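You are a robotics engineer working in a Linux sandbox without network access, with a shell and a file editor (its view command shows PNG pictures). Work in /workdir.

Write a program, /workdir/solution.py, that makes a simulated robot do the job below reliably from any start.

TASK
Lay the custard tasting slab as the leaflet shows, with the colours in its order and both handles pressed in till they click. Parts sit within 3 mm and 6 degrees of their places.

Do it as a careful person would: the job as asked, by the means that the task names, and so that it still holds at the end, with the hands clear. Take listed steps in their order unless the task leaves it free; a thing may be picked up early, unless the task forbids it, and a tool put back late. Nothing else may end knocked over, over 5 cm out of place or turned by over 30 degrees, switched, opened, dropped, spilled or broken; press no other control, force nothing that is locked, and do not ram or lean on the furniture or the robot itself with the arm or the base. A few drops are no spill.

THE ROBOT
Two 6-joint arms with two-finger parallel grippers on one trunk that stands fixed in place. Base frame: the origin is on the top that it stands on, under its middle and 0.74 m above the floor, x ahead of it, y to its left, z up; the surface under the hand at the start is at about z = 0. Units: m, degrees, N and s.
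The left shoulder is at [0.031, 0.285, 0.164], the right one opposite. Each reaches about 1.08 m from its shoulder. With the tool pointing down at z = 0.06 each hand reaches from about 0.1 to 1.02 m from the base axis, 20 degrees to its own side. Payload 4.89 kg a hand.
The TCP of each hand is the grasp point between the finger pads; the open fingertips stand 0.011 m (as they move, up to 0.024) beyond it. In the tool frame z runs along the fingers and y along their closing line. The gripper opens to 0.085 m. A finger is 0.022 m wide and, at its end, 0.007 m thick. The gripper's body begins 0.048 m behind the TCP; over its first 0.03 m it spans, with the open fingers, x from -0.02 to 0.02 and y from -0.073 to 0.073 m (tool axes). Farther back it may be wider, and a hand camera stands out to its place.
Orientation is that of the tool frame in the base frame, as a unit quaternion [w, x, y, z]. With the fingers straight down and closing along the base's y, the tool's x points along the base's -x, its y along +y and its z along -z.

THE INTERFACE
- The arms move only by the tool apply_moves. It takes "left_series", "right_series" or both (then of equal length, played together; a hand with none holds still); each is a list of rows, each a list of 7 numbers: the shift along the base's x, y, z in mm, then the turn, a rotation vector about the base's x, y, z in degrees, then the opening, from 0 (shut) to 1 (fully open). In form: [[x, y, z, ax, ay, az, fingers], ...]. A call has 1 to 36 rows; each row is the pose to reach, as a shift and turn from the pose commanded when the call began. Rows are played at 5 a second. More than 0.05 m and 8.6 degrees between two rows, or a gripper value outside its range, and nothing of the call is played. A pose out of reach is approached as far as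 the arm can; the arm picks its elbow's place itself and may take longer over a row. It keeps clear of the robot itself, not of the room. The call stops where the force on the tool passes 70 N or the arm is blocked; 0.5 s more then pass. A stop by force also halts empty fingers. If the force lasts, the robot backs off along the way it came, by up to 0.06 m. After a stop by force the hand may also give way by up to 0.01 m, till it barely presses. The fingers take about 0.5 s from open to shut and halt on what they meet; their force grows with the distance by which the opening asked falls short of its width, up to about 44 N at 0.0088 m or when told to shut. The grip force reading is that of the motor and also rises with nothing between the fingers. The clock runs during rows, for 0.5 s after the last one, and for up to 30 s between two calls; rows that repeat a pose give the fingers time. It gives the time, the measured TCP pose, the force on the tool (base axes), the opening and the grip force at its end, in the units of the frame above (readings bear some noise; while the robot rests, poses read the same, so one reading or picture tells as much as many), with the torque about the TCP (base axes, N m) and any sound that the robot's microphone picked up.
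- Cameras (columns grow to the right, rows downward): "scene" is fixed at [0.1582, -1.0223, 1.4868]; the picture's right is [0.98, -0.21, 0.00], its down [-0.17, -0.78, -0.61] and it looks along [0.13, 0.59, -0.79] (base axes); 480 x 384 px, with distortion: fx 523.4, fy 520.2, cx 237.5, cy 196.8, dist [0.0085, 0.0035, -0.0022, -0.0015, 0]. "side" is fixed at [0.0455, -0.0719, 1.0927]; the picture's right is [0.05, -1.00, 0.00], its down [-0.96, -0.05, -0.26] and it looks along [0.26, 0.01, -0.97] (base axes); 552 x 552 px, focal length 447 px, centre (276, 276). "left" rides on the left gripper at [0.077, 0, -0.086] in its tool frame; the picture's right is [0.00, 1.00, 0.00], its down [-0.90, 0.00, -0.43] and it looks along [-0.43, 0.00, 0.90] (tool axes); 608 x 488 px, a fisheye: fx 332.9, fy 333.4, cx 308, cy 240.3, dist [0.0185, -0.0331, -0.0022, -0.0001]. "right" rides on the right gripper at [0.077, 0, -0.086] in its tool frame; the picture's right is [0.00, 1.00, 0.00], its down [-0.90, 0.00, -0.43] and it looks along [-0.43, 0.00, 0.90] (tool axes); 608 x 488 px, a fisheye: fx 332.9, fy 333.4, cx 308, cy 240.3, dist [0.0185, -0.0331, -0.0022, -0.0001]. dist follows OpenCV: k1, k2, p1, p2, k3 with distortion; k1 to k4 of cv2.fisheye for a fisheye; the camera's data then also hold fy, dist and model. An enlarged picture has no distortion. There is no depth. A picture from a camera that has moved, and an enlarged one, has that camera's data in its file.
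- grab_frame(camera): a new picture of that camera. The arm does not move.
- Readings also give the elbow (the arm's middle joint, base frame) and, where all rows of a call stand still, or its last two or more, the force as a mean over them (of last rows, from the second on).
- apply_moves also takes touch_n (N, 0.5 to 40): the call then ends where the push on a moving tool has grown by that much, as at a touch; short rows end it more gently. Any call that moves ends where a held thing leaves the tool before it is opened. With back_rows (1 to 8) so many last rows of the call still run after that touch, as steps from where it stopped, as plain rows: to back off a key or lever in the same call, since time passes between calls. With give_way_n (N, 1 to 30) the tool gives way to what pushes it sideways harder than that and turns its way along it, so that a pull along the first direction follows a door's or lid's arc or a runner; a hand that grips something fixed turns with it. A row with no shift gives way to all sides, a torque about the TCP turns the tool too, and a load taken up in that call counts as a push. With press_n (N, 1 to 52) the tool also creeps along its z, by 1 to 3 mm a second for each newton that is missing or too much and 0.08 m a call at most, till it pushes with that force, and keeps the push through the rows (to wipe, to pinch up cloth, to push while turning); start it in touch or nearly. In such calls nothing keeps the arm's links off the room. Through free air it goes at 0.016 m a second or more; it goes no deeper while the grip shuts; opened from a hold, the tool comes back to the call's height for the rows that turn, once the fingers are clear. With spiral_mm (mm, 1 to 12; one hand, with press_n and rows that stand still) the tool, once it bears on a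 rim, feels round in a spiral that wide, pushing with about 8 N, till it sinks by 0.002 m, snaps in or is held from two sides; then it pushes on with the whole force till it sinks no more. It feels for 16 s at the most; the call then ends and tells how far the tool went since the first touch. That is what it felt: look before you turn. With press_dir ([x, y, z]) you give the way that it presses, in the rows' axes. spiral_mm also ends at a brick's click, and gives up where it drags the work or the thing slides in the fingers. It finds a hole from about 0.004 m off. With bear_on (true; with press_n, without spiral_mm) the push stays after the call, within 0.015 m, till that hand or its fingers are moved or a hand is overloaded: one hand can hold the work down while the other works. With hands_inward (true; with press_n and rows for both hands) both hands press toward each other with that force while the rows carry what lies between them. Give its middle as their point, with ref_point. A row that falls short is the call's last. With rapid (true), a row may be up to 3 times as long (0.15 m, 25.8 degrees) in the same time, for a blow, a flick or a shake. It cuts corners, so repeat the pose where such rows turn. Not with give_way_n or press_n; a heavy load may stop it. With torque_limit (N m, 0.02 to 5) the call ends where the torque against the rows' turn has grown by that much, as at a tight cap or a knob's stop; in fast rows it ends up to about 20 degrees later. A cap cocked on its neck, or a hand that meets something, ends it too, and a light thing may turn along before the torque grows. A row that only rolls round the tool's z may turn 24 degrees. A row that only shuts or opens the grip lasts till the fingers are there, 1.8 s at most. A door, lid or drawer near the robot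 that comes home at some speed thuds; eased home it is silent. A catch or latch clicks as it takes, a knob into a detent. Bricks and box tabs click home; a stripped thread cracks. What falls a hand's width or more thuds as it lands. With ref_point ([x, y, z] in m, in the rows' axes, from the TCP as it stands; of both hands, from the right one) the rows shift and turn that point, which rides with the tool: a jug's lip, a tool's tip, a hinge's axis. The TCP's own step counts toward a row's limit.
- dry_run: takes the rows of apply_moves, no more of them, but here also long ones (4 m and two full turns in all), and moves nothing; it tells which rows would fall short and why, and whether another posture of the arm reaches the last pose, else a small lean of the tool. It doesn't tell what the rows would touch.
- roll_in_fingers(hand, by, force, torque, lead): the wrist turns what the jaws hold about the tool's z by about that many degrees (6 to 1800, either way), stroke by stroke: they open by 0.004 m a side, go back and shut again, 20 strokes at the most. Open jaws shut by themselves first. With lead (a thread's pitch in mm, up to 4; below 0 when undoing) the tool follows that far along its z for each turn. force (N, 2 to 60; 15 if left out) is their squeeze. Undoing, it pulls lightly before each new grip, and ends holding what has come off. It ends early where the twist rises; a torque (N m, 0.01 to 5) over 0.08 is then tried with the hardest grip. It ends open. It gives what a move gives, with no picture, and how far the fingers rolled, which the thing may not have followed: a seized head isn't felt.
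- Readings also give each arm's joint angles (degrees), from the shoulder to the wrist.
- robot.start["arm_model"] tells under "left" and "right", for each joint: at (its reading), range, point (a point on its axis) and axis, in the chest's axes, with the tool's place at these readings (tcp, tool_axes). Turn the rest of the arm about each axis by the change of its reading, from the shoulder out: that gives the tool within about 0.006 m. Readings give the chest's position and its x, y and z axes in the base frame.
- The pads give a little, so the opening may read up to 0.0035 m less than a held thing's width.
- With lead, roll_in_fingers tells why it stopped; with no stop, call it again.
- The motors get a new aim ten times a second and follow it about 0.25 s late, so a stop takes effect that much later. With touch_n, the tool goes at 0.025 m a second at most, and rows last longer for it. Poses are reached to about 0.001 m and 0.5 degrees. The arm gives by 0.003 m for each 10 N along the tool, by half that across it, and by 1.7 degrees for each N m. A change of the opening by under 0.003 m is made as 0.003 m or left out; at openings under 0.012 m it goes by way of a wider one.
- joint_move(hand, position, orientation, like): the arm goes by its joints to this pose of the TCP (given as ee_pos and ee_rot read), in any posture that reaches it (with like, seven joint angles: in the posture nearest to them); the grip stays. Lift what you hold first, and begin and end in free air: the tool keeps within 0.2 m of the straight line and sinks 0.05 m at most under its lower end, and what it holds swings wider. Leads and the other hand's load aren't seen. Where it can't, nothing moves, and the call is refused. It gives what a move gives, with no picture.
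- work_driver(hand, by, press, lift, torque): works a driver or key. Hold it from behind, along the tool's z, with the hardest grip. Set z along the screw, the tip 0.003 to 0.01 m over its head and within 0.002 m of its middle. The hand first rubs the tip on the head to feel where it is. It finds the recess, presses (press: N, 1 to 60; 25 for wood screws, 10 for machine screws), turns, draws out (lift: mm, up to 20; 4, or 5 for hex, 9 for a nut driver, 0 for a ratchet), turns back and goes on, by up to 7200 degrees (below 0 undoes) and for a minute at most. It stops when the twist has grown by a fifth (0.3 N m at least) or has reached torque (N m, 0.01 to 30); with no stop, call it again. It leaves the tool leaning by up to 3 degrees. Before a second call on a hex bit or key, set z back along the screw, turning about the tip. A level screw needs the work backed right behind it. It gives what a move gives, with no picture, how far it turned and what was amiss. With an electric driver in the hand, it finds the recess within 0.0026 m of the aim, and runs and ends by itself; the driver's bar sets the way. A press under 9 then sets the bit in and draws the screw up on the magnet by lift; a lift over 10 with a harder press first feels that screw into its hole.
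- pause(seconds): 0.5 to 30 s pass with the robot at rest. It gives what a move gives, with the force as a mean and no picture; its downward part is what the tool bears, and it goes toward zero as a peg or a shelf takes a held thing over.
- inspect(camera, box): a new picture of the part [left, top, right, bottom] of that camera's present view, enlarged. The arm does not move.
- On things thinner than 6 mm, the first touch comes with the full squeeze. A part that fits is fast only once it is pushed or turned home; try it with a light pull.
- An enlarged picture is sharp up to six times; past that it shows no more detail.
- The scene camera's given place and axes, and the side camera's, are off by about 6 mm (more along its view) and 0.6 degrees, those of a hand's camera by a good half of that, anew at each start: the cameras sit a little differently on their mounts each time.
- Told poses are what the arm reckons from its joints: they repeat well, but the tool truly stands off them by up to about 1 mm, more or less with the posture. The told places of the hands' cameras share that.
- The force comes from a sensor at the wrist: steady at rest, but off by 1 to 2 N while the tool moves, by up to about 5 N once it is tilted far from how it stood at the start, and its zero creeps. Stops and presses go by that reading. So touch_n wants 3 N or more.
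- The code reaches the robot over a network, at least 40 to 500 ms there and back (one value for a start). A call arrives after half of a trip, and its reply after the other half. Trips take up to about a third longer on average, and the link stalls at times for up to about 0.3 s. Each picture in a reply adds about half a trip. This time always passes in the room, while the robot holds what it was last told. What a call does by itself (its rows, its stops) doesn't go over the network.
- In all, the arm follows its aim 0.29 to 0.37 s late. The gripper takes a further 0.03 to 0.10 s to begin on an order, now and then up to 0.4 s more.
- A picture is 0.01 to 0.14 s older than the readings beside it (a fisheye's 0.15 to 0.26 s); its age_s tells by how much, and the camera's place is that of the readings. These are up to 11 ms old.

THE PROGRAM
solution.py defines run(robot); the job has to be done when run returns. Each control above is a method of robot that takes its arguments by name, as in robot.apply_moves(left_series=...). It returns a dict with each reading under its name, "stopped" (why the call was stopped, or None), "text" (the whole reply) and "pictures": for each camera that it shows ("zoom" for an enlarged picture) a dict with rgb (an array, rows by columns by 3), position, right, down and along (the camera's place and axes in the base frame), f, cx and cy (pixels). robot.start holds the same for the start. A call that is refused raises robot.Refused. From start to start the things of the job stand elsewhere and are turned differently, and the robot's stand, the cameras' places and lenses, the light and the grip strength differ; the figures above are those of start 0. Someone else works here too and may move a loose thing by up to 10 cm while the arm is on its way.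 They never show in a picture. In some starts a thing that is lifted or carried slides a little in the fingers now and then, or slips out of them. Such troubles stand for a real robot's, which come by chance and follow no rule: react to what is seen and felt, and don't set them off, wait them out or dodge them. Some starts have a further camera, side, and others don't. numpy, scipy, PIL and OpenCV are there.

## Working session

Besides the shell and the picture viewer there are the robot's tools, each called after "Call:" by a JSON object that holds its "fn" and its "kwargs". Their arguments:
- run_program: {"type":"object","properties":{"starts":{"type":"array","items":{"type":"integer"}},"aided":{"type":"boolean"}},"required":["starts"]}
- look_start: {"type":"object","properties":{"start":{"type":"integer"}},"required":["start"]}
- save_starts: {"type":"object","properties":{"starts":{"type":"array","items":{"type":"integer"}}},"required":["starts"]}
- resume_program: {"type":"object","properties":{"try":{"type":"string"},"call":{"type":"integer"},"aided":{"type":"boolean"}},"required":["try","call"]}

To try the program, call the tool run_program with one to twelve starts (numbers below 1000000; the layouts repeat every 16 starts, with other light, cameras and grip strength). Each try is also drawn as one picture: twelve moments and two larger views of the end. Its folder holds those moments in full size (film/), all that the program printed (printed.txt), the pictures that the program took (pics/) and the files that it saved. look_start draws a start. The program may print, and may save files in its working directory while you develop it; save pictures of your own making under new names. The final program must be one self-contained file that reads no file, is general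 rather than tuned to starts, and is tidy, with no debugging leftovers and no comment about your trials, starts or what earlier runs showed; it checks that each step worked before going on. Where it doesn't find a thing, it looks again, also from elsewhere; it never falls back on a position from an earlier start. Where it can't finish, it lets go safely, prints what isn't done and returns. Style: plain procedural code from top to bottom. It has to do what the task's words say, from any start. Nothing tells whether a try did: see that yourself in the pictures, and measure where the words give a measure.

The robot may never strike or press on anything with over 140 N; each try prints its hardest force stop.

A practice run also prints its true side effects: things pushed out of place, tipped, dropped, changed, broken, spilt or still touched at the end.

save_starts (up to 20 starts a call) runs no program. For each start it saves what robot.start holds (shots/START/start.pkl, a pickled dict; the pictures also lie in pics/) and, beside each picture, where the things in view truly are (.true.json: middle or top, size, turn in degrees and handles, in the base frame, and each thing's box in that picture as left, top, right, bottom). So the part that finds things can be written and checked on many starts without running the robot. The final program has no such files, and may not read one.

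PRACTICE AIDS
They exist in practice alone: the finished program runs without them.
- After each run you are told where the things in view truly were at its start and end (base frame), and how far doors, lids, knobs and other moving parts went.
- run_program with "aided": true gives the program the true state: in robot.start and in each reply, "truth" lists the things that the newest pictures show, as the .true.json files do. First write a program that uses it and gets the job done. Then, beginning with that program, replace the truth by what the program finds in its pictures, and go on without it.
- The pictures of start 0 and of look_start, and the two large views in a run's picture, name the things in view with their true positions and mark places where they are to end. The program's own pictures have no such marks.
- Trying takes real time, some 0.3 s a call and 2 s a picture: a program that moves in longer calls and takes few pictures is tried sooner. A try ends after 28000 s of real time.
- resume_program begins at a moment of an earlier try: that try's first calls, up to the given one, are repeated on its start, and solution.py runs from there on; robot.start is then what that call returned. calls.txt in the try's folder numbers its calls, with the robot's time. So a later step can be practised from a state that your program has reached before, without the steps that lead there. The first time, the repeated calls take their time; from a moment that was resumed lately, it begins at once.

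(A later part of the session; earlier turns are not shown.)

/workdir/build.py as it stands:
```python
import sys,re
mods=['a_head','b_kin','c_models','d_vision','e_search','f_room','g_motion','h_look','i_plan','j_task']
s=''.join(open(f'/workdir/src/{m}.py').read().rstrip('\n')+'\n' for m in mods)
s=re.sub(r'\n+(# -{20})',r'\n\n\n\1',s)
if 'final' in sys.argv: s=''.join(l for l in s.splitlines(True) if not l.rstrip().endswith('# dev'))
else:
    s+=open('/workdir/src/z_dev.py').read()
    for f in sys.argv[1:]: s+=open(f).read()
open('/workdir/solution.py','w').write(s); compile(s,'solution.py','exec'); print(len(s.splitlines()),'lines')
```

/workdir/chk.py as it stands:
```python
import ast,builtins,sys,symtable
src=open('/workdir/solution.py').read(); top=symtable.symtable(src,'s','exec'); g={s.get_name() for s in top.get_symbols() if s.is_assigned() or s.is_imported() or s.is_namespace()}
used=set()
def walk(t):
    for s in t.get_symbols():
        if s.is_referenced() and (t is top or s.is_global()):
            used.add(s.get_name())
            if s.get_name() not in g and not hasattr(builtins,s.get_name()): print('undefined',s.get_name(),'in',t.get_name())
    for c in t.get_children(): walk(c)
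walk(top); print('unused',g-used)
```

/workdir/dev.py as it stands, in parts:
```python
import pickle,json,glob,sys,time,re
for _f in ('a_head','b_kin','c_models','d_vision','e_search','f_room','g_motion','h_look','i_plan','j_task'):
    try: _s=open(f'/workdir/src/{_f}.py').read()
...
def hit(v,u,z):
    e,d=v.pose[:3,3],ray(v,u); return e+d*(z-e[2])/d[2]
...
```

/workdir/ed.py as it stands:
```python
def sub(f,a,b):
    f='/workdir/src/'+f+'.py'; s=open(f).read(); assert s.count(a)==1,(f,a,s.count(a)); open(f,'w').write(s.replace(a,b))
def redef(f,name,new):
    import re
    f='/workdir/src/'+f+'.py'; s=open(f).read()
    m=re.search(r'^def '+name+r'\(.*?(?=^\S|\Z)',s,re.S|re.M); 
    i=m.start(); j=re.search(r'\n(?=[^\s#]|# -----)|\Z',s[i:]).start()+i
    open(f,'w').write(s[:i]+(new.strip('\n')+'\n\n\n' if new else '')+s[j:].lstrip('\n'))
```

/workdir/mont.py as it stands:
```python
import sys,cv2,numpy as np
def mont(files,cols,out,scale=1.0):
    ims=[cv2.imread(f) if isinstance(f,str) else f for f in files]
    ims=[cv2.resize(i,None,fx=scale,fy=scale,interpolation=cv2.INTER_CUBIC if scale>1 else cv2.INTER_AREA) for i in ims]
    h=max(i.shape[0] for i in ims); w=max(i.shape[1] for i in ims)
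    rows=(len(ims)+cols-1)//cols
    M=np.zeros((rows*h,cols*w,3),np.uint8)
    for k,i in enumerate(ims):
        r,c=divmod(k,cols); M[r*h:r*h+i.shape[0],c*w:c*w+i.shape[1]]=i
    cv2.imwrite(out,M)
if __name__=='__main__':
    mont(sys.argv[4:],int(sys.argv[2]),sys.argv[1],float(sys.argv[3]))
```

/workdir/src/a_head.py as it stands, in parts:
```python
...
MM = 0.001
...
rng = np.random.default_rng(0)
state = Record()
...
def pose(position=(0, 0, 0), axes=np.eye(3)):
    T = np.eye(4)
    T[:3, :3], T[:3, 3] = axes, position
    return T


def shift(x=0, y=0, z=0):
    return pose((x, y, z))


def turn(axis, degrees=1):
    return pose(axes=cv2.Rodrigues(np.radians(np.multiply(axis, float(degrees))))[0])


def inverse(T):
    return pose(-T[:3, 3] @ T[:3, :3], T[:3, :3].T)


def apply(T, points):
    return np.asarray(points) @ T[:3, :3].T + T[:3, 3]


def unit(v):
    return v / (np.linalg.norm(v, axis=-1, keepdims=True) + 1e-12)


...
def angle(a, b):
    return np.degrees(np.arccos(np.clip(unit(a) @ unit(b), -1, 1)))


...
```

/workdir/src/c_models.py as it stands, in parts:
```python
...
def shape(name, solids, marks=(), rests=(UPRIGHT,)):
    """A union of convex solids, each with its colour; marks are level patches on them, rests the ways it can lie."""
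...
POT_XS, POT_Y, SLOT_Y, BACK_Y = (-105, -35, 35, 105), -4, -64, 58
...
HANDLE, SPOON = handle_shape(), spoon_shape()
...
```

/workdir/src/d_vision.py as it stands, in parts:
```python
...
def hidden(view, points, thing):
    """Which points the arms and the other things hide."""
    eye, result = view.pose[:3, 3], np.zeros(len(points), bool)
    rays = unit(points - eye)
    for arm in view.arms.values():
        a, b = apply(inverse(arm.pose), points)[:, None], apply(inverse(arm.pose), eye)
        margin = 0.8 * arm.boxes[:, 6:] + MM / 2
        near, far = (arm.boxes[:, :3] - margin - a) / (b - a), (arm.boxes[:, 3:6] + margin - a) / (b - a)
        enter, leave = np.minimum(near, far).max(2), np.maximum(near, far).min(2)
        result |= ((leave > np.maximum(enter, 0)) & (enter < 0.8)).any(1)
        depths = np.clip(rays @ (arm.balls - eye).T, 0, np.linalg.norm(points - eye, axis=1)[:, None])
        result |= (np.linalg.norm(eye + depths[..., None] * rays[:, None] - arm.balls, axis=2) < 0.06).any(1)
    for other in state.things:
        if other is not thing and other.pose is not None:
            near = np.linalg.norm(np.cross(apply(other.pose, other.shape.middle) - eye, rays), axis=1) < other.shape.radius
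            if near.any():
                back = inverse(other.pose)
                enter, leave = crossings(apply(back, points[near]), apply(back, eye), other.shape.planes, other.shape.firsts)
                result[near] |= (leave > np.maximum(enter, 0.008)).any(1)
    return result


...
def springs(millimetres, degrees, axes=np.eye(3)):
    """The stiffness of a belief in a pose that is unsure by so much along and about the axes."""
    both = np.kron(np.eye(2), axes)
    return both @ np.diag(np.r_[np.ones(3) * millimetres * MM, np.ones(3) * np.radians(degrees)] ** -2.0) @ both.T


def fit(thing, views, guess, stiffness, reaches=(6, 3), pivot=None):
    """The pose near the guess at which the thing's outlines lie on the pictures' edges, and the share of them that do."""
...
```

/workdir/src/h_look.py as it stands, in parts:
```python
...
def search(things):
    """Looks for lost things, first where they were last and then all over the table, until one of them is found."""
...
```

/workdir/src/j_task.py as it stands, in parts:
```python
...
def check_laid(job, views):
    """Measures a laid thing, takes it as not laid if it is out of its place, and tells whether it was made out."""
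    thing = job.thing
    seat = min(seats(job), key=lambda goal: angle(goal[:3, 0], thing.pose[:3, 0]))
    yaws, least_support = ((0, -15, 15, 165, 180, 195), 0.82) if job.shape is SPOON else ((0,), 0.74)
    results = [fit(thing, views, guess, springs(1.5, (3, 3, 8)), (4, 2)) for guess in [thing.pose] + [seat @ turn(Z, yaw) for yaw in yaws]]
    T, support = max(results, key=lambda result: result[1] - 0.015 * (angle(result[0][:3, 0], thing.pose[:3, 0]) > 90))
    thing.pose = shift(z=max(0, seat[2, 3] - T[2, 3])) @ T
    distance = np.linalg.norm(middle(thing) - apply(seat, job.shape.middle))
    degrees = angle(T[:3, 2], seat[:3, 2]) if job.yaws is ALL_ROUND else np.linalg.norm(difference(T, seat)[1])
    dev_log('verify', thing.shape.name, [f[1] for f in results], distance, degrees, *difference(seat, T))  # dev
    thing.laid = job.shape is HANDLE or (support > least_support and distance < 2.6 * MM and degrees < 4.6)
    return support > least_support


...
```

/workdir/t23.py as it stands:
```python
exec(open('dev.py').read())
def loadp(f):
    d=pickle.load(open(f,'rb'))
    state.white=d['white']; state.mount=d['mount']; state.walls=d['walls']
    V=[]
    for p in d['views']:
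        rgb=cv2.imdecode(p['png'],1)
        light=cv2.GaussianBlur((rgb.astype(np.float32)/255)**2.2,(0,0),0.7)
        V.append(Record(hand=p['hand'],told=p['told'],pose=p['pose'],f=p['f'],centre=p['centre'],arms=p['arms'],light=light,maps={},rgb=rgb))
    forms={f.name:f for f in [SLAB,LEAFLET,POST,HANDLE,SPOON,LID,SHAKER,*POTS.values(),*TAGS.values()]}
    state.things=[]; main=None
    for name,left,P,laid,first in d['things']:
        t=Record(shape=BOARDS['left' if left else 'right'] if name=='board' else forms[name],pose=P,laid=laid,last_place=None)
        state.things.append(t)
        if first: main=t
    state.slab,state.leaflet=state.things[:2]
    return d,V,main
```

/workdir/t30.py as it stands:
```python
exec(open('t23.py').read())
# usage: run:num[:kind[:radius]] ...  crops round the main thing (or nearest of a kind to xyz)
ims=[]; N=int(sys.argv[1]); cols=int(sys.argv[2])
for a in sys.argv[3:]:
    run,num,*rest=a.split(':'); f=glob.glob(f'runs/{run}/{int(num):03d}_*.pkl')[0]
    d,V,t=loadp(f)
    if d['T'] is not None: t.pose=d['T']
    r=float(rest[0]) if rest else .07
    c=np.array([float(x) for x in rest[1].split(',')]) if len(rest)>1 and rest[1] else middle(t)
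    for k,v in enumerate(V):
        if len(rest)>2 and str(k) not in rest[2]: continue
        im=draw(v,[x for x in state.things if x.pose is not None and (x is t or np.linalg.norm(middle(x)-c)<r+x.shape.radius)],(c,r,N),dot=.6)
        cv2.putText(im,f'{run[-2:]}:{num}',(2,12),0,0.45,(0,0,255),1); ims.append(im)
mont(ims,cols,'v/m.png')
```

```bash
cd /workdir && ls runs/021_start114/film runs/021_start114/pics | head -30; ls runs/021_start114/*.pkl | tail -32; du -sh runs; df -h /workdir | tail -1
```

```text
runs/021_start114/film:
00_0s.png
01_48s.png
02_98s.png
03_169s.png
04_244s.png
05_345s.png
06_476s.png
07_658s.png
08_908s.png
09_1066s.png
10_1249s.png
11_1429s.png

runs/021_start114/pics:
000_left.json
000_left.png
000_right.json
000_right.png
000_scene.json
000_scene.png
000_side.json
000_side.png
005_zoom.json
005_zoom.png
008_zoom.json
008_zoom.png
011_zoom.json
011_zoom.png
013_zoom.json
runs/021_start114/055_pre_green_tag.pkl
runs/021_start114/056_hold_green_tag.pkl
runs/021_start114/057_done_green_tag.pkl
runs/021_start114/058_pre_shaker.pkl
runs/021_start114/059_hold_shaker.pkl
runs/021_start114/060_done_shaker.pkl
runs/021_start114/061_pre_spoon.pkl
runs/021_start114/062_hold_spoon.pkl
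runs/021_start114/063_hold_spoon.pkl
runs/021_start114/064_hold_spoon.pkl
runs/021_start114/065_done_spoon.pkl
runs/021_start114/066_again_spoon.pkl
runs/021_start114/067_pre_spoon.pkl
runs/021_start114/068_hold_spoon.pkl
runs/021_start114/069_hold_spoon.pkl
runs/021_start114/070_hold_spoon.pkl
runs/021_start114/071_done_spoon.pkl
runs/021_start114/072_done_spoon.pkl
runs/021_start114/073_pre_spoon.pkl
runs/021_start114/074_hold_spoon.pkl
runs/021_start114/075_hold_spoon.pkl
runs/021_start114/076_hold_spoon.pkl
runs/021_start114/077_done_spoon.pkl
runs/021_start114/078_done_spoon.pkl
runs/021_start114/079_pre_spoon.pkl
runs/021_start114/080_hold_spoon.pkl
runs/021_start114/081_hold_spoon.pkl
runs/021_start114/082_done_spoon.pkl
runs/021_start114/083_final_slab.pkl
runs/021_start114/084_again_brown_tag.pkl
runs/021_start114/085_again_spoon.pkl
runs/021_start114/086_final_slab.pkl
9.1G	runs
/dev/vda        252G   11G   71G  14% /
```

```bash
cd /workdir && OMP_NUM_THREADS=1 python t30.py 320 4 021_start114:65:0.02:0.426,0.170,0.098 021_start114:66:0.02:0.426,0.170,0.098 021_start114:83:0.02:0.426,0.170,0.098
```

```text
(no output)
```

View /workdir/v/m.png

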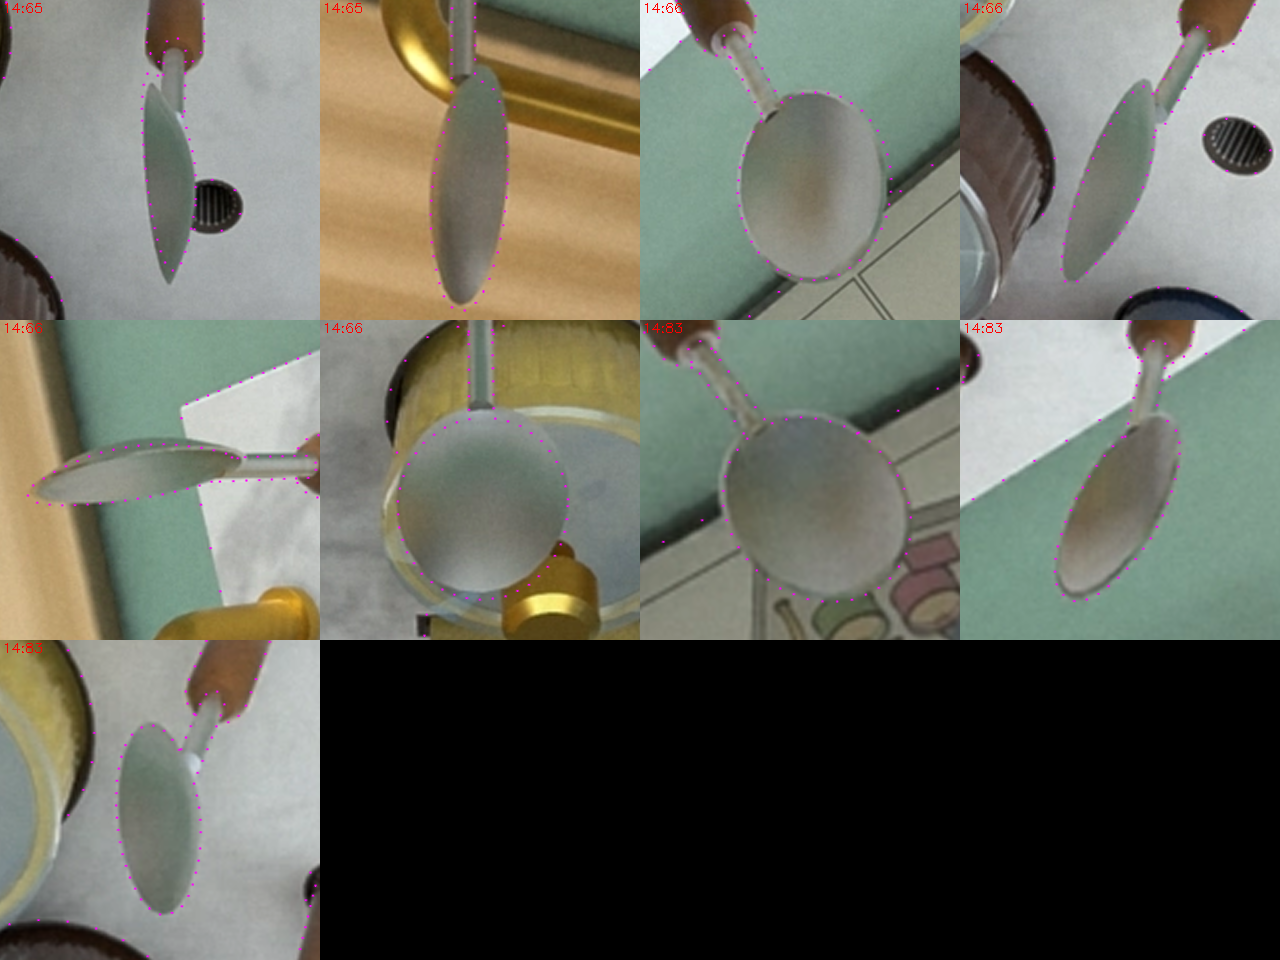

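```bash
cd /workdir && cat > t56.py <<'EOF'
exec(open('t23.py').read())
def dev_log(*a): pass
TR={114:(-85,-91,-90),123:(-90,-89,-87),124:(-91,-89,-88),125:(-90,-92,-90),126:(96,96,92),127:(-90,-92,-91),128:(-93,-93,-92),129:(-90,-87,-90),130:(-90,-90,-89),131:(-88,-88,-90),132:(-96,-95,-96),133:(-89,-88,-87)}
def yaw(T): return np.degrees(np.arctan2(T[1,0],T[0,0]))
def wrap(a): return (a+180)%360-180
def cases():
    for s,tr in TR.items():
        log=open(f'runs/021_start{s}/log.txt').read().split('\n')
        cur=None; per={}
        for l in log:
            m=re.search(r'JOB spoon at (-?\d+)',l)
            if m: cur=int(m.group(1))
            if 'grip' in l and 'spoon' in l and cur is not None: per[cur]=[]
            m=re.search(r'pic (\d+_(done|again|final)_\w+)',l)
            if m and cur is not None:
                if m.group(2)=='final' or cur==0: cur=0; per.setdefault(0,[]).append(m.group(1))
                else: per[cur].append(m.group(1))
        for x,t in zip((-115,-58,58),tr):
            for name in per[x]+[n for n in per[0] if 'final' in n]:
                d,V,th=loadp(f'runs/021_start{s}/{name}.pkl')
                seat=state.slab.pose@shift(x*MM,BACK_Y*MM,38.2*MM)
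                if 'final' in name and np.linalg.norm(V[0].pose[:3,3]*0+hit(V[0],(304,304),0.04)-seat[:3,3])>0.13: continue
                th=min((t for t in state.things if t.shape is SPOON and t.pose is not None),key=lambda t:np.linalg.norm(t.pose[:3,3]-seat[:3,3]))
                yield s,x,name,V,th,seat,t
if __name__=='__main__':
    out=[]
    for s,x,name,V,th,seat,t in cases():
        row=dict(s=s,x=x,kind=name.split('_')[1],joint=wrap(yaw(th.pose)-t),true=wrap(t-yaw(seat)),views=[])
        for v in V:
            T,sup=fit(th,[v],pose(th.pose[:3,3],(turn(Z,yaw(seat)-yaw(th.pose))@th.pose)[:3,:3]),springs(1.5,(1,1,12)),(3,2,1.5),(0,0,.04))
            line=apply(inverse(seat),v.pose[:3,3])-(0,0,.04)
            row['views'].append((wrap(yaw(T)-t),sup,np.linalg.norm(line),angle(line,Z),np.degrees(np.arcsin(unit(line)[1])),v.f))
        out.append(row)
        print(s,x,row['kind'],'true %.1f joint %.1f |'%(row['true'],row['joint']),' | '.join('%5.1f s%.2f d%.2f t%.0f e%.0f'%v[:5] for v in row['views']),flush=True)
    pickle.dump(out,open('v/yaw.pkl','wb'))
    for k in ('done','again','final'):
        e=np.array([r['joint'] for r in out if r['kind']==k]); print(k,len(e),e.mean(),e.std(),np.abs(e).max())
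EOF
OMP_NUM_THREADS=1 OPENBLAS_NUM_THREADS=1 python t56.py 2>&1 | grep -v Warn | tail -90
```

```text
114 -115 done true 5.0 joint 0.6 |  -1.5 s0.95 d0.14 t32 e4 |  -0.0 s1.00 d0.28 t65 e27
114 -115 again true 5.0 joint -3.6 |   2.0 s0.94 d0.19 t45 e-43 |  -1.5 s1.00 d0.19 t45 e10 |  -1.5 s0.96 d0.19 t45 e-10 |  -2.3 s0.98 d0.20 t46 e46
114 -115 final true 5.0 joint -0.1 |  -2.8 s0.85 d0.28 t52 e-52 |   0.2 s0.96 d0.23 t42 e-25 |  -2.6 s0.97 d0.19 t29 e17
114 -58 done true -1.0 joint 0.7 |  -0.7 s0.97 d0.14 t31 e6 |   0.4 s0.97 d0.28 t65 e27
114 -58 final true -1.0 joint 0.7 |   9.9 s0.94 d0.27 t52 e-52 |   1.3 s0.99 d0.26 t50 e-22 |   1.1 s0.95 d0.22 t41 e15
114 58 done true -0.0 joint 0.5 |  -1.3 s0.99 d0.14 t34 e5 |   0.1 s0.99 d0.28 t65 e27
114 58 final true -0.0 joint -2.3 |   1.7 s0.89 d0.28 t53 e-52 |  -2.2 s0.95 d0.27 t50 e-23 |  -3.2 s0.89 d0.22 t41 e14
123 -115 done true 0.2 joint -1.0 |  -3.9 s0.90 d0.15 t50 e-23 |  -0.4 s0.99 d0.28 t75 e15
123 -115 final true 0.2 joint -1.8 |  -5.3 s0.82 d0.28 t52 e-51 |  -0.1 s0.96 d0.23 t42 e-26 |  -1.5 s0.97 d0.20 t28 e16
123 -58 done true 1.2 joint -1.1 |  -1.8 s0.95 d0.15 t51 e-24 |  -0.4 s0.99 d0.28 t75 e15
123 -58 final true 1.2 joint -0.7 |  -2.1 s0.99 d0.28 t52 e-52 |   0.3 s0.94 d0.27 t49 e-22 |  -1.1 s0.97 d0.23 t40 e14
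123 58 done true 3.2 joint -1.1 |   0.0 s0.98 d0.14 t31 e-0 |  -3.1 s0.90 d0.27 t65 e-26
123 58 final true 3.2 joint 0.2 |   0.3 s0.86 d0.27 t52 e-52 |  -0.1 s0.90 d0.26 t50 e-22 |   0.6 s0.96 d0.22 t40 e15
124 -115 done true -1.8 joint -0.5 |   0.2 s0.95 d0.14 t36 e-8 |  -1.9 s0.93 d0.27 t64 e-28
124 -115 final true -1.8 joint -0.9 |  -1.4 s0.91 d0.27 t53 e-52 |   1.9 s0.94 d0.22 t43 e-25 |  -1.7 s0.94 d0.19 t29 e17
124 -58 done true 0.2 joint -179.0 |   0.3 s0.95 d0.13 t32 e11 |  -4.1 s0.36 d0.79 t41 e-26
124 -58 again true 0.2 joint -0.3 |   1.3 s0.93 d0.18 t45 e-43 |  -0.3 s0.94 d0.19 t46 e12 |  -0.3 s0.95 d0.18 t46 e-11 |  -1.8 s0.92 d0.19 t46 e46
124 -58 final true 0.2 joint 0.5 |   1.5 s0.90 d0.27 t52 e-52 |   1.4 s0.95 d0.26 t51 e-21 |  -1.3 s0.94 d0.22 t41 e15
124 58 done true 1.2 joint -1.9 |  -1.6 s0.96 d0.13 t31 e11 |  -2.6 s0.90 d0.74 t36 e-28
124 58 final true 1.2 joint -1.3 |   0.3 s0.89 d0.28 t51 e-51 |  -2.8 s0.96 d0.26 t49 e-22 |  -3.0 s0.88 d0.22 t40 e13
125 -115 done true -0.0 joint 0.5 |   1.1 s1.00 d0.13 t33 e-10
125 -115 final true -0.0 joint 0.2 |   0.6 s0.96 d0.27 t52 e-51 |   0.5 s0.99 d0.22 t42 e-25 |  -1.1 s0.95 d0.19 t27 e16
125 -58 done true -2.0 joint 0.5 |   1.3 s0.99 d0.13 t32 e-10 |  -0.6 s0.96 d0.27 t65 e-27
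125 -58 final true -2.0 joint 0.7 |   1.8 s0.92 d0.27 t52 e-52 |   0.1 s0.98 d0.25 t50 e-22 |   0.7 s0.91 d0.21 t39 e14
125 58 done true -0.0 joint 0.2 |  -0.7 s0.96 d0.13 t30 e10 |   0.8 s0.96 d0.27 t65 e14
125 58 final true -0.0 joint 0.2 |   0.6 s0.85 d0.27 t52 e-52 |  -1.2 s0.98 d0.26 t50 e-22 |   0.9 s0.87 d0.22 t41 e14
126 -115 done true 0.4 joint -0.5 |   0.5 s0.92 d0.14 t34 e3 |  -0.8 s0.95 d0.27 t65 e32
126 -115 final true 0.4 joint 1.6 |   0.9 s0.90 d0.21 t35 e31 |  -0.3 s0.90 d0.20 t34 e1 |   1.3 s0.97 d0.24 t46 e-38
126 -58 done true 0.4 joint 0.9 |   1.8 s0.93 d0.14 t33 e-5 |  -0.5 s0.94 d0.27 t65 e45
126 -58 final true 0.4 joint 1.3 |   1.2 s0.88 d0.20 t33 e32 |  -0.1 s0.94 d0.24 t45 e1 |   1.8 s0.96 d0.27 t51 e-34
126 58 done true -3.6 joint 1.6 |   1.1 s0.89 d0.14 t34 e-13 |   1.8 s0.96 d0.27 t65 e-22
126 58 final true -3.6 joint -0.5 |   1.4 s0.86 d0.19 t31 e29 |  -2.7 s0.73 d0.25 t46 e-9 |  -2.4 s0.98 d0.28 t53 e-42
127 -115 done true 1.9 joint 0.3 |  -0.6 s0.98 d0.14 t32 e4 |   0.2 s0.95 d0.27 t65 e42
127 -115 final true 1.9 joint -0.3 |   1.0 s0.95 d0.28 t53 e-51 |   0.0 s0.96 d0.23 t42 e-27 |  -1.4 s0.95 d0.19 t28 e14
127 -58 done true -0.1 joint -2.2 |  -3.0 s0.98 d0.14 t52 e-19 |   0.1 s0.00 d0.76 t39 e-20
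127 -58 final true -0.1 joint 0.5 |   0.2 s0.94 d0.27 t52 e-52 |   1.1 s0.96 d0.26 t50 e-23 |  -0.9 s0.95 d0.22 t40 e12
127 58 done true 0.9 joint 0.0 |   0.3 s0.92 d0.14 t34 e-11 |  -1.1 s0.94 d0.71 t33 e-22
127 58 final true 0.9 joint -0.5 |   2.0 s0.88 d0.27 t52 e-51 |  -1.9 s0.99 d0.26 t50 e-20 |   0.2 s0.93 d0.22 t41 e17
128 -115 done true -1.6 joint 0.6 |   0.6 s0.97 d0.14 t32 e-8 |   0.2 s1.00 d0.27 t65 e-12
128 -115 final true -1.6 joint 0.7 |   5.5 s0.96 d0.28 t52 e-51 |   2.2 s0.97 d0.23 t43 e-26 |  -1.3 s0.94 d0.20 t30 e17
128 -58 done true -1.6 joint -0.8 |   0.1 s0.98 d0.14 t32 e-7 |  -1.5 s0.96 d0.27 t65 e-26
128 -58 final true -1.6 joint 0.7 |   5.1 s0.95 d0.28 t52 e-52 |   2.5 s0.93 d0.27 t50 e-23 |  -0.7 s0.92 d0.23 t41 e14
128 58 done true -0.6 joint 0.5 |   0.6 s0.94 d0.14 t34 e-10 |   0.1 s0.96 d0.27 t65 e-12
128 58 final true -0.6 joint -0.0 |   0.5 s0.92 d0.27 t52 e-51 |  -1.1 s0.96 d0.26 t49 e-21 |   1.1 s0.97 d0.22 t40 e15
129 -115 done true -1.1 joint -1.0 |   0.2 s0.96 d0.14 t33 e-9 |  -1.6 s0.88 d0.80 t42 e-22
129 -115 final true -1.1 joint -0.8 |   1.8 s0.97 d0.28 t52 e-51 |   0.1 s0.97 d0.23 t42 e-24 |  -1.6 s0.91 d0.19 t30 e18
129 -58 done true 1.9 joint 0.3 |  -1.0 s0.94 d0.14 t30 e10 |   0.5 s0.99 d0.27 t64 e26
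129 -58 final true 1.9 joint -0.2 |   0.3 s0.93 d0.27 t52 e-51 |   1.2 s0.95 d0.26 t50 e-21 |  -1.0 s0.90 d0.22 t41 e16
129 58 done true -1.1 joint 0.6 |   0.9 s0.98 d0.14 t31 e-9 |  -3.7 s0.85 d0.71 t35 e-25
129 58 final true -1.1 joint -0.8 |   1.6 s0.89 d0.27 t52 e-52 |  -1.0 s0.96 d0.26 t50 e-23 |  -1.4 s0.93 d0.22 t40 e13
130 -115 done true -0.1 joint -0.4 |   0.2 s0.94 d0.14 t32 e-9 |  -0.8 s0.91 d0.27 t65 e-26
130 -115 final true -0.1 joint 0.1 |   0.8 s0.93 d0.28 t52 e-51 |   0.1 s0.97 d0.23 t42 e-24 |  -1.8 s0.92 d0.20 t29 e17
130 -58 done true -0.1 joint -0.2 |   0.1 s0.92 d0.14 t30 e-9 |  -0.5 s0.91 d0.77 t40 e-24
130 -58 final true -0.1 joint -0.7 |   2.0 s0.90 d0.28 t51 e-51 |  -0.9 s0.93 d0.27 t49 e-21 |  -1.1 s0.90 d0.22 t40 e15
130 58 done true 0.9 joint -0.2 |  -0.2 s0.94 d0.14 t32 e-9 |  -1.5 s0.92 d0.27 t65 e-26
130 58 final true 0.9 joint -0.0 |  -7.7 s0.90 d0.27 t52 e-51 |   0.2 s0.94 d0.26 t51 e-22 |  -0.4 s0.93 d0.22 t41 e15
131 -115 done true 1.5 joint 0.8 |  -0.3 s0.99 d0.13 t34 e-13 |   0.9 s0.99 d0.27 t65 e27
131 -115 final true 1.5 joint -0.7 |   3.1 s0.90 d0.27 t52 e-52 |   0.7 s0.96 d0.22 t42 e-26 |  -1.4 s0.98 d0.18 t29 e17
131 -58 done true 1.5 joint 1.2 |   0.4 s0.93 d0.13 t31 e-12 |   2.7 s0.81 d0.78 t41 e-26
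131 -58 final true 1.5 joint 0.3 |   3.4 s0.87 d0.27 t52 e-52 |   2.0 s0.94 d0.26 t50 e-22 |  -0.1 s0.91 d0.21 t41 e15
131 58 done true -0.5 joint 0.9 |   1.2 s0.94 d0.13 t34 e-11 |   0.2 s0.94 d0.27 t65 e-14
131 58 final true -0.5 joint 0.7 |   4.0 s0.89 d0.27 t52 e-52 |  -0.5 s0.92 d0.26 t50 e-22 |   0.6 s0.90 d0.22 t40 e14
132 -115 done true -1.0 joint 0.5 |   0.9 s1.00 d0.15 t32 e-10 |  -0.7 s1.00 d0.27 t65 e-22
132 -115 final true -1.0 joint 0.3 |   2.0 s0.93 d0.29 t53 e-51 |   0.6 s0.93 d0.24 t43 e-30 |  -0.4 s0.98 d0.20 t28 e11
132 -58 done true -0.0 joint -0.0 |   0.5 s0.96 d0.15 t32 e-11 |  -1.1 s0.99 d0.27 t65 e-22
132 -58 final true -0.0 joint 0.2 |   1.7 s0.91 d0.29 t52 e-52 |  -0.4 s0.97 d0.27 t50 e-26 |  -0.4 s0.97 d0.23 t40 e10
132 58 done true -1.0 joint 0.4 |   0.9 s0.92 d0.15 t32 e-11 |  -0.8 s0.98 d0.27 t65 e-22
132 58 final true -1.0 joint -0.1 |   1.3 s0.91 d0.27 t51 e-50 |  -0.6 s0.93 d0.26 t49 e-17 |   0.8 s0.89 d0.22 t41 e19
133 -115 done true -0.1 joint -0.8 |  -0.6 s0.96 d0.14 t32 e-2 |  -1.3 s0.94 d0.27 t65 e-28
133 -115 final true -0.1 joint 0.3 |  -0.4 s0.96 d0.27 t53 e-52 |   0.8 s0.94 d0.23 t42 e-25 |  -2.2 s0.94 d0.19 t30 e18
133 -58 done true 0.9 joint -0.8 |   0.3 s0.91 d0.14 t34 e-11 |  -1.6 s0.96 d0.27 t65 e-28
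133 -58 final true 0.9 joint 0.7 |   7.7 s0.92 d0.27 t53 e-52 |   1.6 s0.92 d0.26 t50 e-22 |  -0.9 s0.94 d0.22 t41 e15
133 58 done true 1.9 joint -0.6 |  -1.5 s0.91 d0.14 t33 e-1 |  -0.6 s0.92 d0.27 t65 e-28
133 58 final true 1.9 joint 0.3 |   6.9 s0.87 d0.28 t52 e-52 |   0.3 s0.92 d0.27 t50 e-23 |  -0.5 s0.90 d0.22 t41 e13
done 36 -5.012424305879951 29.417018167787354 178.97500905082796
again 2 -1.994058725254746 1.653303926643531 3.647362651898277
final 36 -0.03964273461638217 0.7958657572650447 2.334917900401706
```

```bash
cd /workdir && cat > t57.py <<'EOF'
exec(open('t56.py').read().split("if __name__")[0])
out=[]
for s,x,name,V,th,seat,t in cases():
  for rep in range(2):
    start=pose(th.pose[:3,3],(turn(Z,rng.normal(0,2)+t-yaw(th.pose))@th.pose)[:3,:3])
    R=[fit(th,V,g,springs(1.5,(3,3,8)),(4,2)) for g in [start]+[seat@turn(Z,y) for y in (0,-15,15)]]
    T=max(R,key=lambda r:r[1])[0]
    T2=fit(th,V,T,springs(1.5,(3,3,8)),(2,))[0]
    T3=fit(th,V,T,springs(1.5,(3,3,8)),())[0]
    T4=fit(th,V,T3,springs(1.5,(3,3,8)),())[0]
    ys=[wrap(yaw(r[0])-t) for r in R]
    pv=[];w=[]
    for v in V:
        P,sup=fit(th,[v],T,springs(1.5,(1,1,12)),(2,),(0,0,.04)); line=apply(inverse(seat),v.pose[:3,3])-(0,0,.04)
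        pv.append(wrap(yaw(P)-t)); w.append((1-unit(line)[1]**2)**3/np.linalg.norm(line))
    out.append([wrap(yaw(T)-t),wrap(yaw(T2)-t),wrap(yaw(T3)-t),wrap(yaw(T4)-t),np.median(ys),np.mean(ys),np.average(pv,weights=w)])
    if np.abs(out[-1]).max()>2: print(s,x,name,np.round(out[-1],1),np.round(ys,1),flush=True)
out=np.array(out); print('sd',out.std(0).round(2),'max',np.abs(out).max(0).round(1),'mean',out.mean(0).round(2))
EOF
OMP_NUM_THREADS=1 OPENBLAS_NUM_THREADS=1 python t57.py 2>&1 | grep -v -e Warn -e 'near, far' | tail -40
```

```text
114 -115 066_again_spoon [-3.8 -1.7 -1.8 -1.4 -1.5 -2.  -1.1] [-1.3 -1.8 -3.8 -1. ]
114 -115 066_again_spoon [-3.7 -1.8 -1.9 -1.6 -1.6 -2.  -1.1] [-1.4 -1.8 -3.7 -1. ]
114 58 086_final_slab [-2.4 -2.1 -2.  -2.  -1.9 -1.9 -2.8] [-1.9 -1.9 -2.4 -1.4]
114 58 086_final_slab [-2.4 -2.  -2.  -2.  -1.9 -1.9 -2.8] [-1.9 -1.9 -2.4 -1.4]
123 -115 059_done_spoon [-0.5 -1.  -1.1 -1.1 -1.  -1.  -2.2] [-1.  -1.  -1.6 -0.5]
123 -115 059_done_spoon [-1.  -1.  -1.1 -1.1 -1.  -1.  -2.3] [-1.  -1.  -1.4 -0.5]
123 58 069_done_spoon [-2.7 -0.8 -1.5 -1.  -0.7 -1.1 -0.6] [-0.6 -0.8 -2.7 -0.2]
124 -58 064_done_spoon [-2.4 -1.1 -1.2 -1.1 -1.  -0.7 -0.8] [-1.1 -1.  -2.4  1.6]
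124 58 073_done_spoon [-2.4 -2.  -2.  -2.  -2.  -2.  -1.7] [-2.  -2.  -2.4 -1.5]
124 58 083_final_slab [-2.6 -1.6 -1.6 -1.6 -1.4 -1.5 -3. ] [-1.3 -1.6 -2.6 -0.7]
124 58 083_final_slab [-2.6 -1.6 -1.6 -1.6 -1.5 -1.6 -3. ] [-1.5 -1.6 -2.6 -0.7]
126 -115 066_done_spoon [-0.5 -0.5 -0.6 -0.5 -0.5  2.1  0.2] [-0.5 -0.5 -0.8 10.2]
127 -58 068_done_spoon [-2.9 -3.1 -3.1 -3.1 -2.9 -2.7 -3. ] [-3.  -2.9 -3.5 -1.4]
127 -58 068_done_spoon [-2.7 -3.1 -3.1 -3.1 -2.9 -2.6 -2.9] [-3.1 -2.7 -3.5 -1.2]
sd [1.   0.81 0.83 0.81 0.77 0.79 0.91] max [3.8 3.1 3.1 3.1 2.9 2.7 3. ] mean [-0.29 -0.2  -0.19 -0.18 -0.17 -0.16 -0.28]
```

```bash
cd /workdir && cat > p23.py <<'EOF'
from ed import *
sub('j_task','''    results = [fit(thing, views, guess, springs(1.5, (3, 3, 8)), (4, 2)) for guess in [thing.pose] + [seat @ turn(Z, yaw) for yaw in yaws]]
    T, support = max(results, key=lambda result: result[1] - 0.015 * (angle(result[0][:3, 0], thing.pose[:3, 0]) > 90))
''','''    stiffness = springs(1.5, (3, 3, 8))
    results = [fit(thing, views, guess, stiffness, (4, 2)) for guess in [thing.pose] + [seat @ turn(Z, yaw) for yaw in yaws]]
    T, support = max(results, key=lambda result: result[1] - 0.015 * (angle(result[0][:3, 0], thing.pose[:3, 0]) > 90))
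    T = fit(thing, views, T, stiffness, (2,))[0]
''')
sub('j_task','degrees < 4.6','degrees < 4.3')
sub('d_vision','''        near, far = (arm.boxes[:, :3] - margin - a) / (b - a), (arm.boxes[:, 3:6] + margin - a) / (b - a)
''','''        near, far = ((side - a) / (b - a + 1e-12) for side in (arm.boxes[:, :3] - margin, arm.boxes[:, 3:6] + margin))
''')
EOF
python p23.py; python chk.py; python - <<'EOF'
from PIL import Image
ims=[]
for s in (114,125,127,131):
    im=Image.open(f'/workdir/runs/021_start{s}/film.png'); print(im.size)
EOF
cat runs/021*/log.txt | grep verify | awk '{k=$4; if ($5=="pot"||$5=="tag") k=$5; n=NF; print k, $(n-7), $(n-6)}' | sort -k1,1 -k3,3gr | awk '{c[$1]++; if (c[$1]<=10) o[$1]=o[$1]" "$3} END {for (k in o) print k, c[k], o[k]}'; grep -c again runs/021*/log.txt
```

```text
unused {'run'}
(1280, 1000)
(1280, 1000)
(1280, 1000)
(1280, 1000)
tag 97  3.0 2.8 1.6 1.3 1.3 1.3 1.1 1.1 1.1 1.1
lid 96  3.6 3.5 2.1 1.8 1.6 1.6 1.4 1.4 1.4 1.3
pot 48  1.6 0.880 0.719 0.581 0.556 0.513 0.428 0.410 0.404 0.404
spoon 136  178.7 13.2 12.6 12.5 11.7 9.5 9.1 8.7 8.0 7.5
shaker 24  1.7 1.5 1.5 1.3 1.3 1.1 1.1 1.1 1.0 0.820
handle 48  0.850 0.827 0.802 0.714 0.687 0.673 0.661 0.660 0.656 0.616
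runs/021_start114/log.txt:3
runs/021_start123/log.txt:0
runs/021_start124/log.txt:4
runs/021_start125/log.txt:0
runs/021_start126/log.txt:1
runs/021_start127/log.txt:2
runs/021_start128/log.txt:1
runs/021_start129/log.txt:4
runs/021_start130/log.txt:1
runs/021_start131/log.txt:2
runs/021_start132/log.txt:0
runs/021_start133/log.txt:0
```

View /workdir/runs/021_start131/film.png

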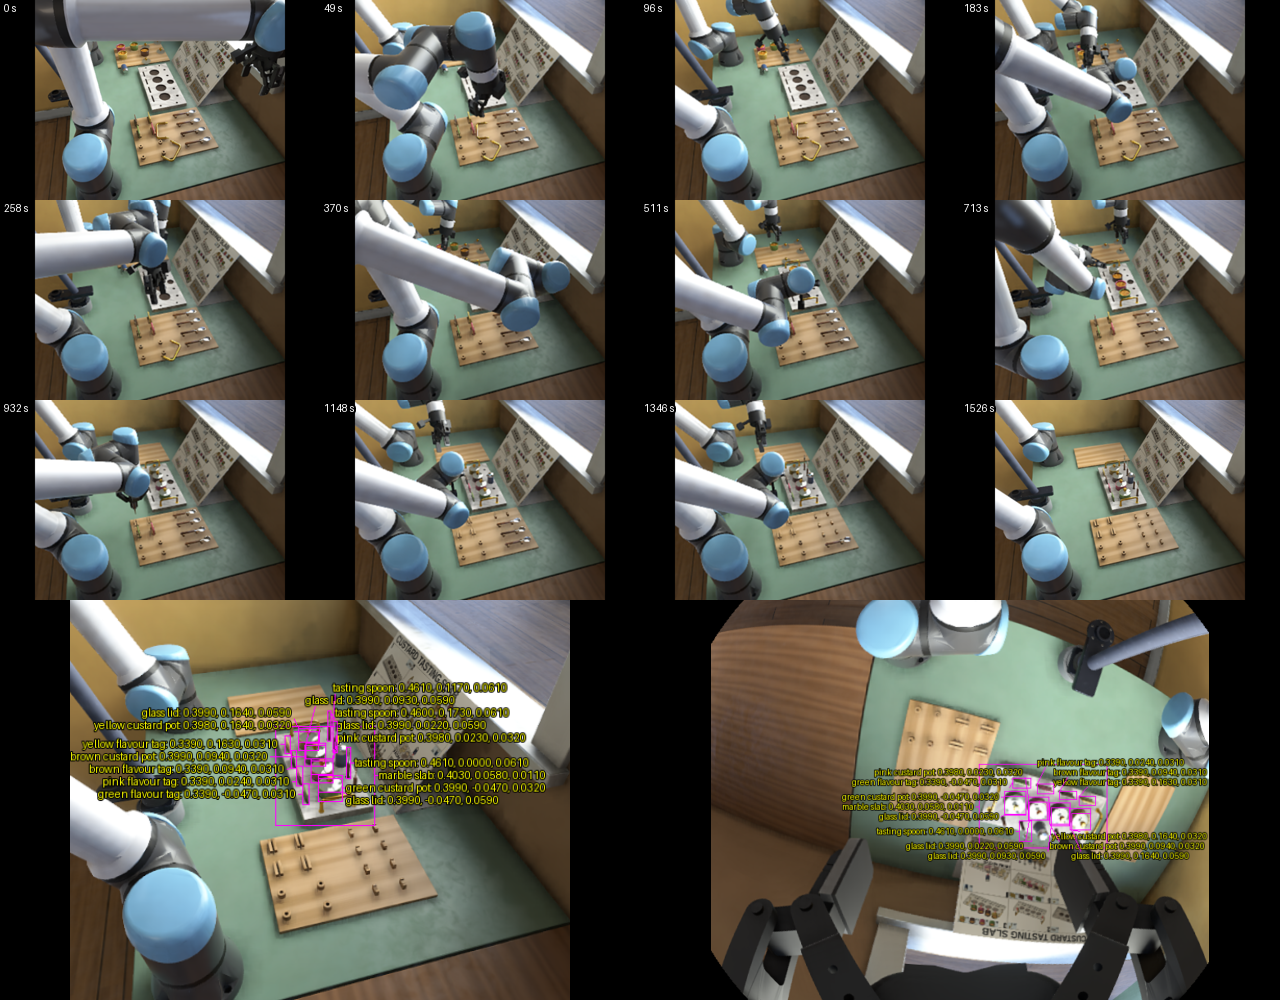

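```bash
cd /workdir && cat > t58.py <<'EOF'
import sys,glob,cv2,numpy as np,json
from mont import mont
ims=[]
for run in sys.argv[1:]:
    for f in sorted(glob.glob(f'runs/{run}/*_final_slab.jpg')):
        im=cv2.imread(f); im=cv2.resize(im[:,608:1216] if im.shape[1]>1216 else im[:,:608],(300,300),interpolation=cv2.INTER_AREA); cv2.putText(im,run[-3:],(2,14),0,.5,(0,0,255),1); ims.append(im)
mont(ims,6,'v/m.png')
EOF
python t58.py $(cd runs; ls -d 021_*)
```

```text
(no output)
```

View /workdir/v/m.png

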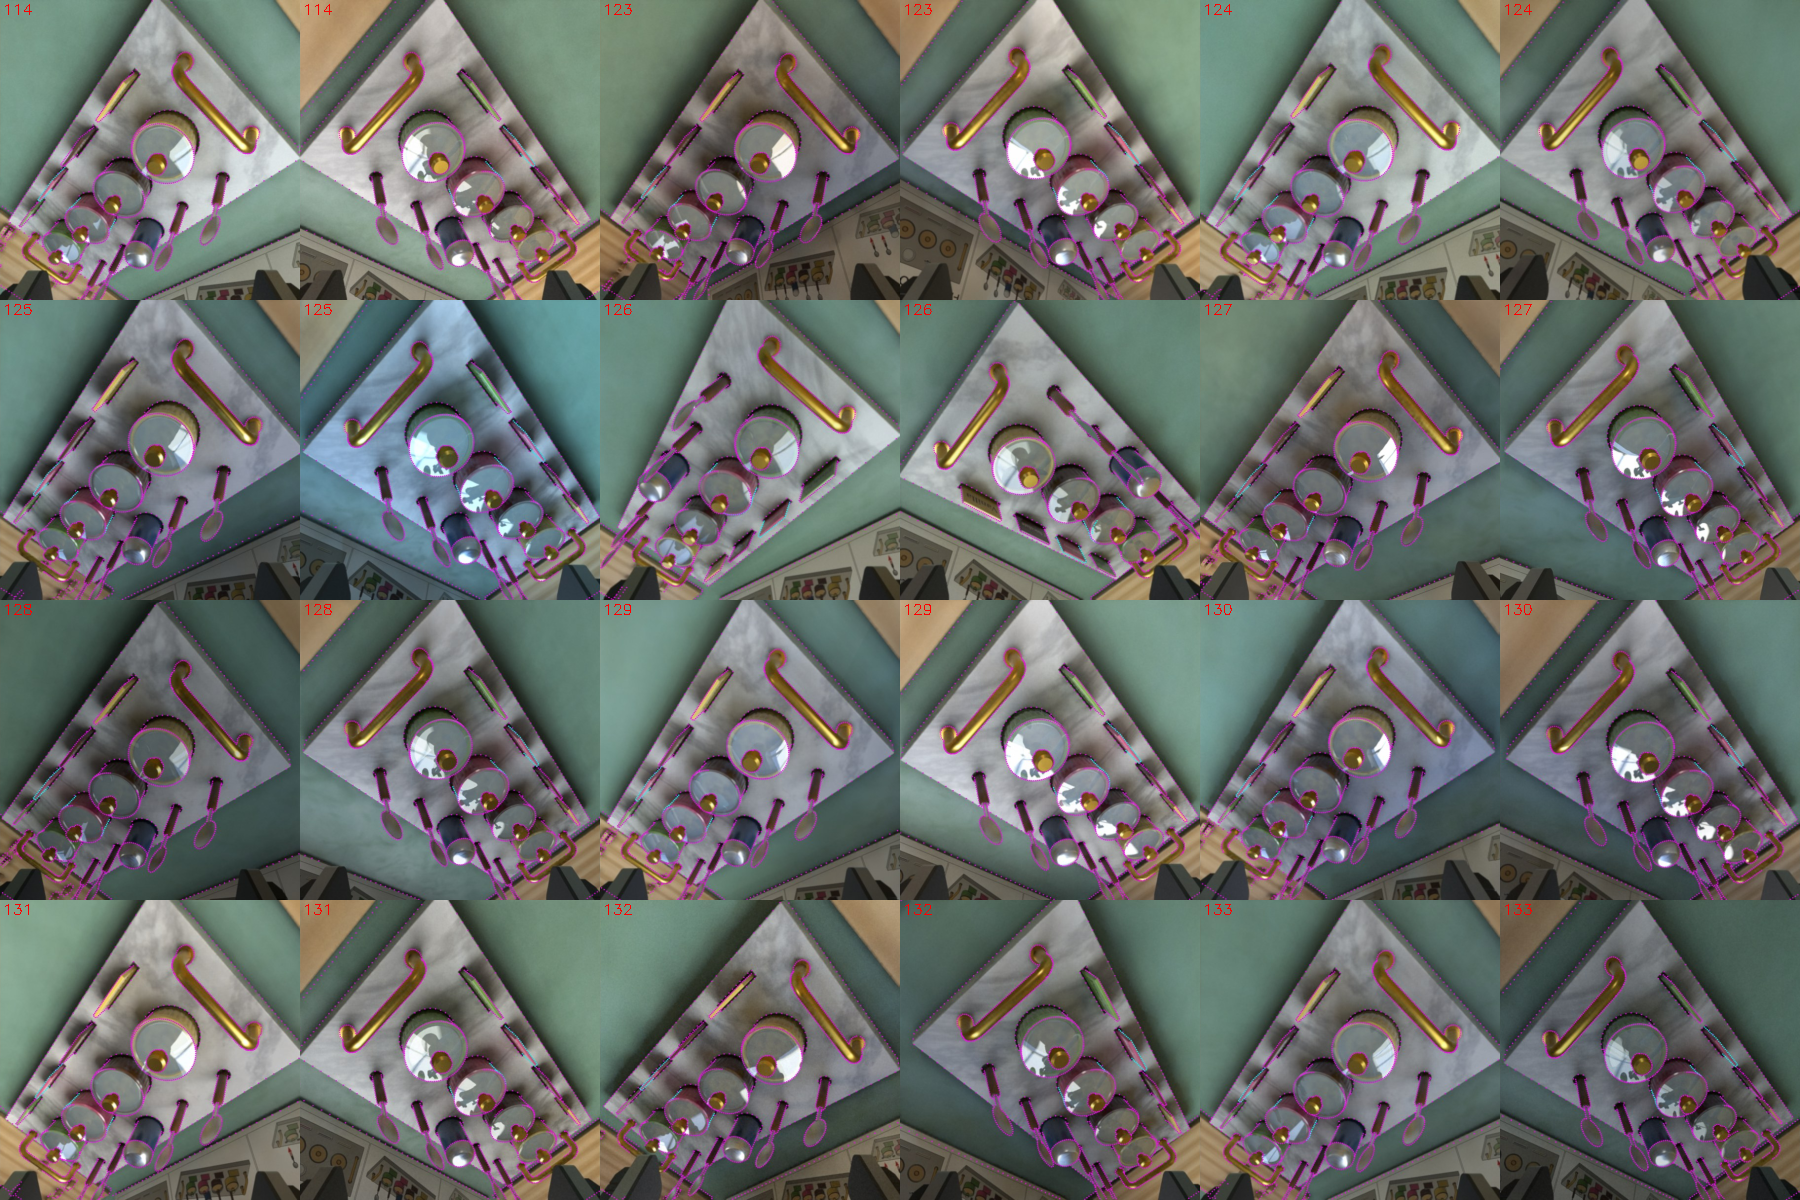

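```bash
cd /workdir && python build.py
```

```text
1929 lines
```

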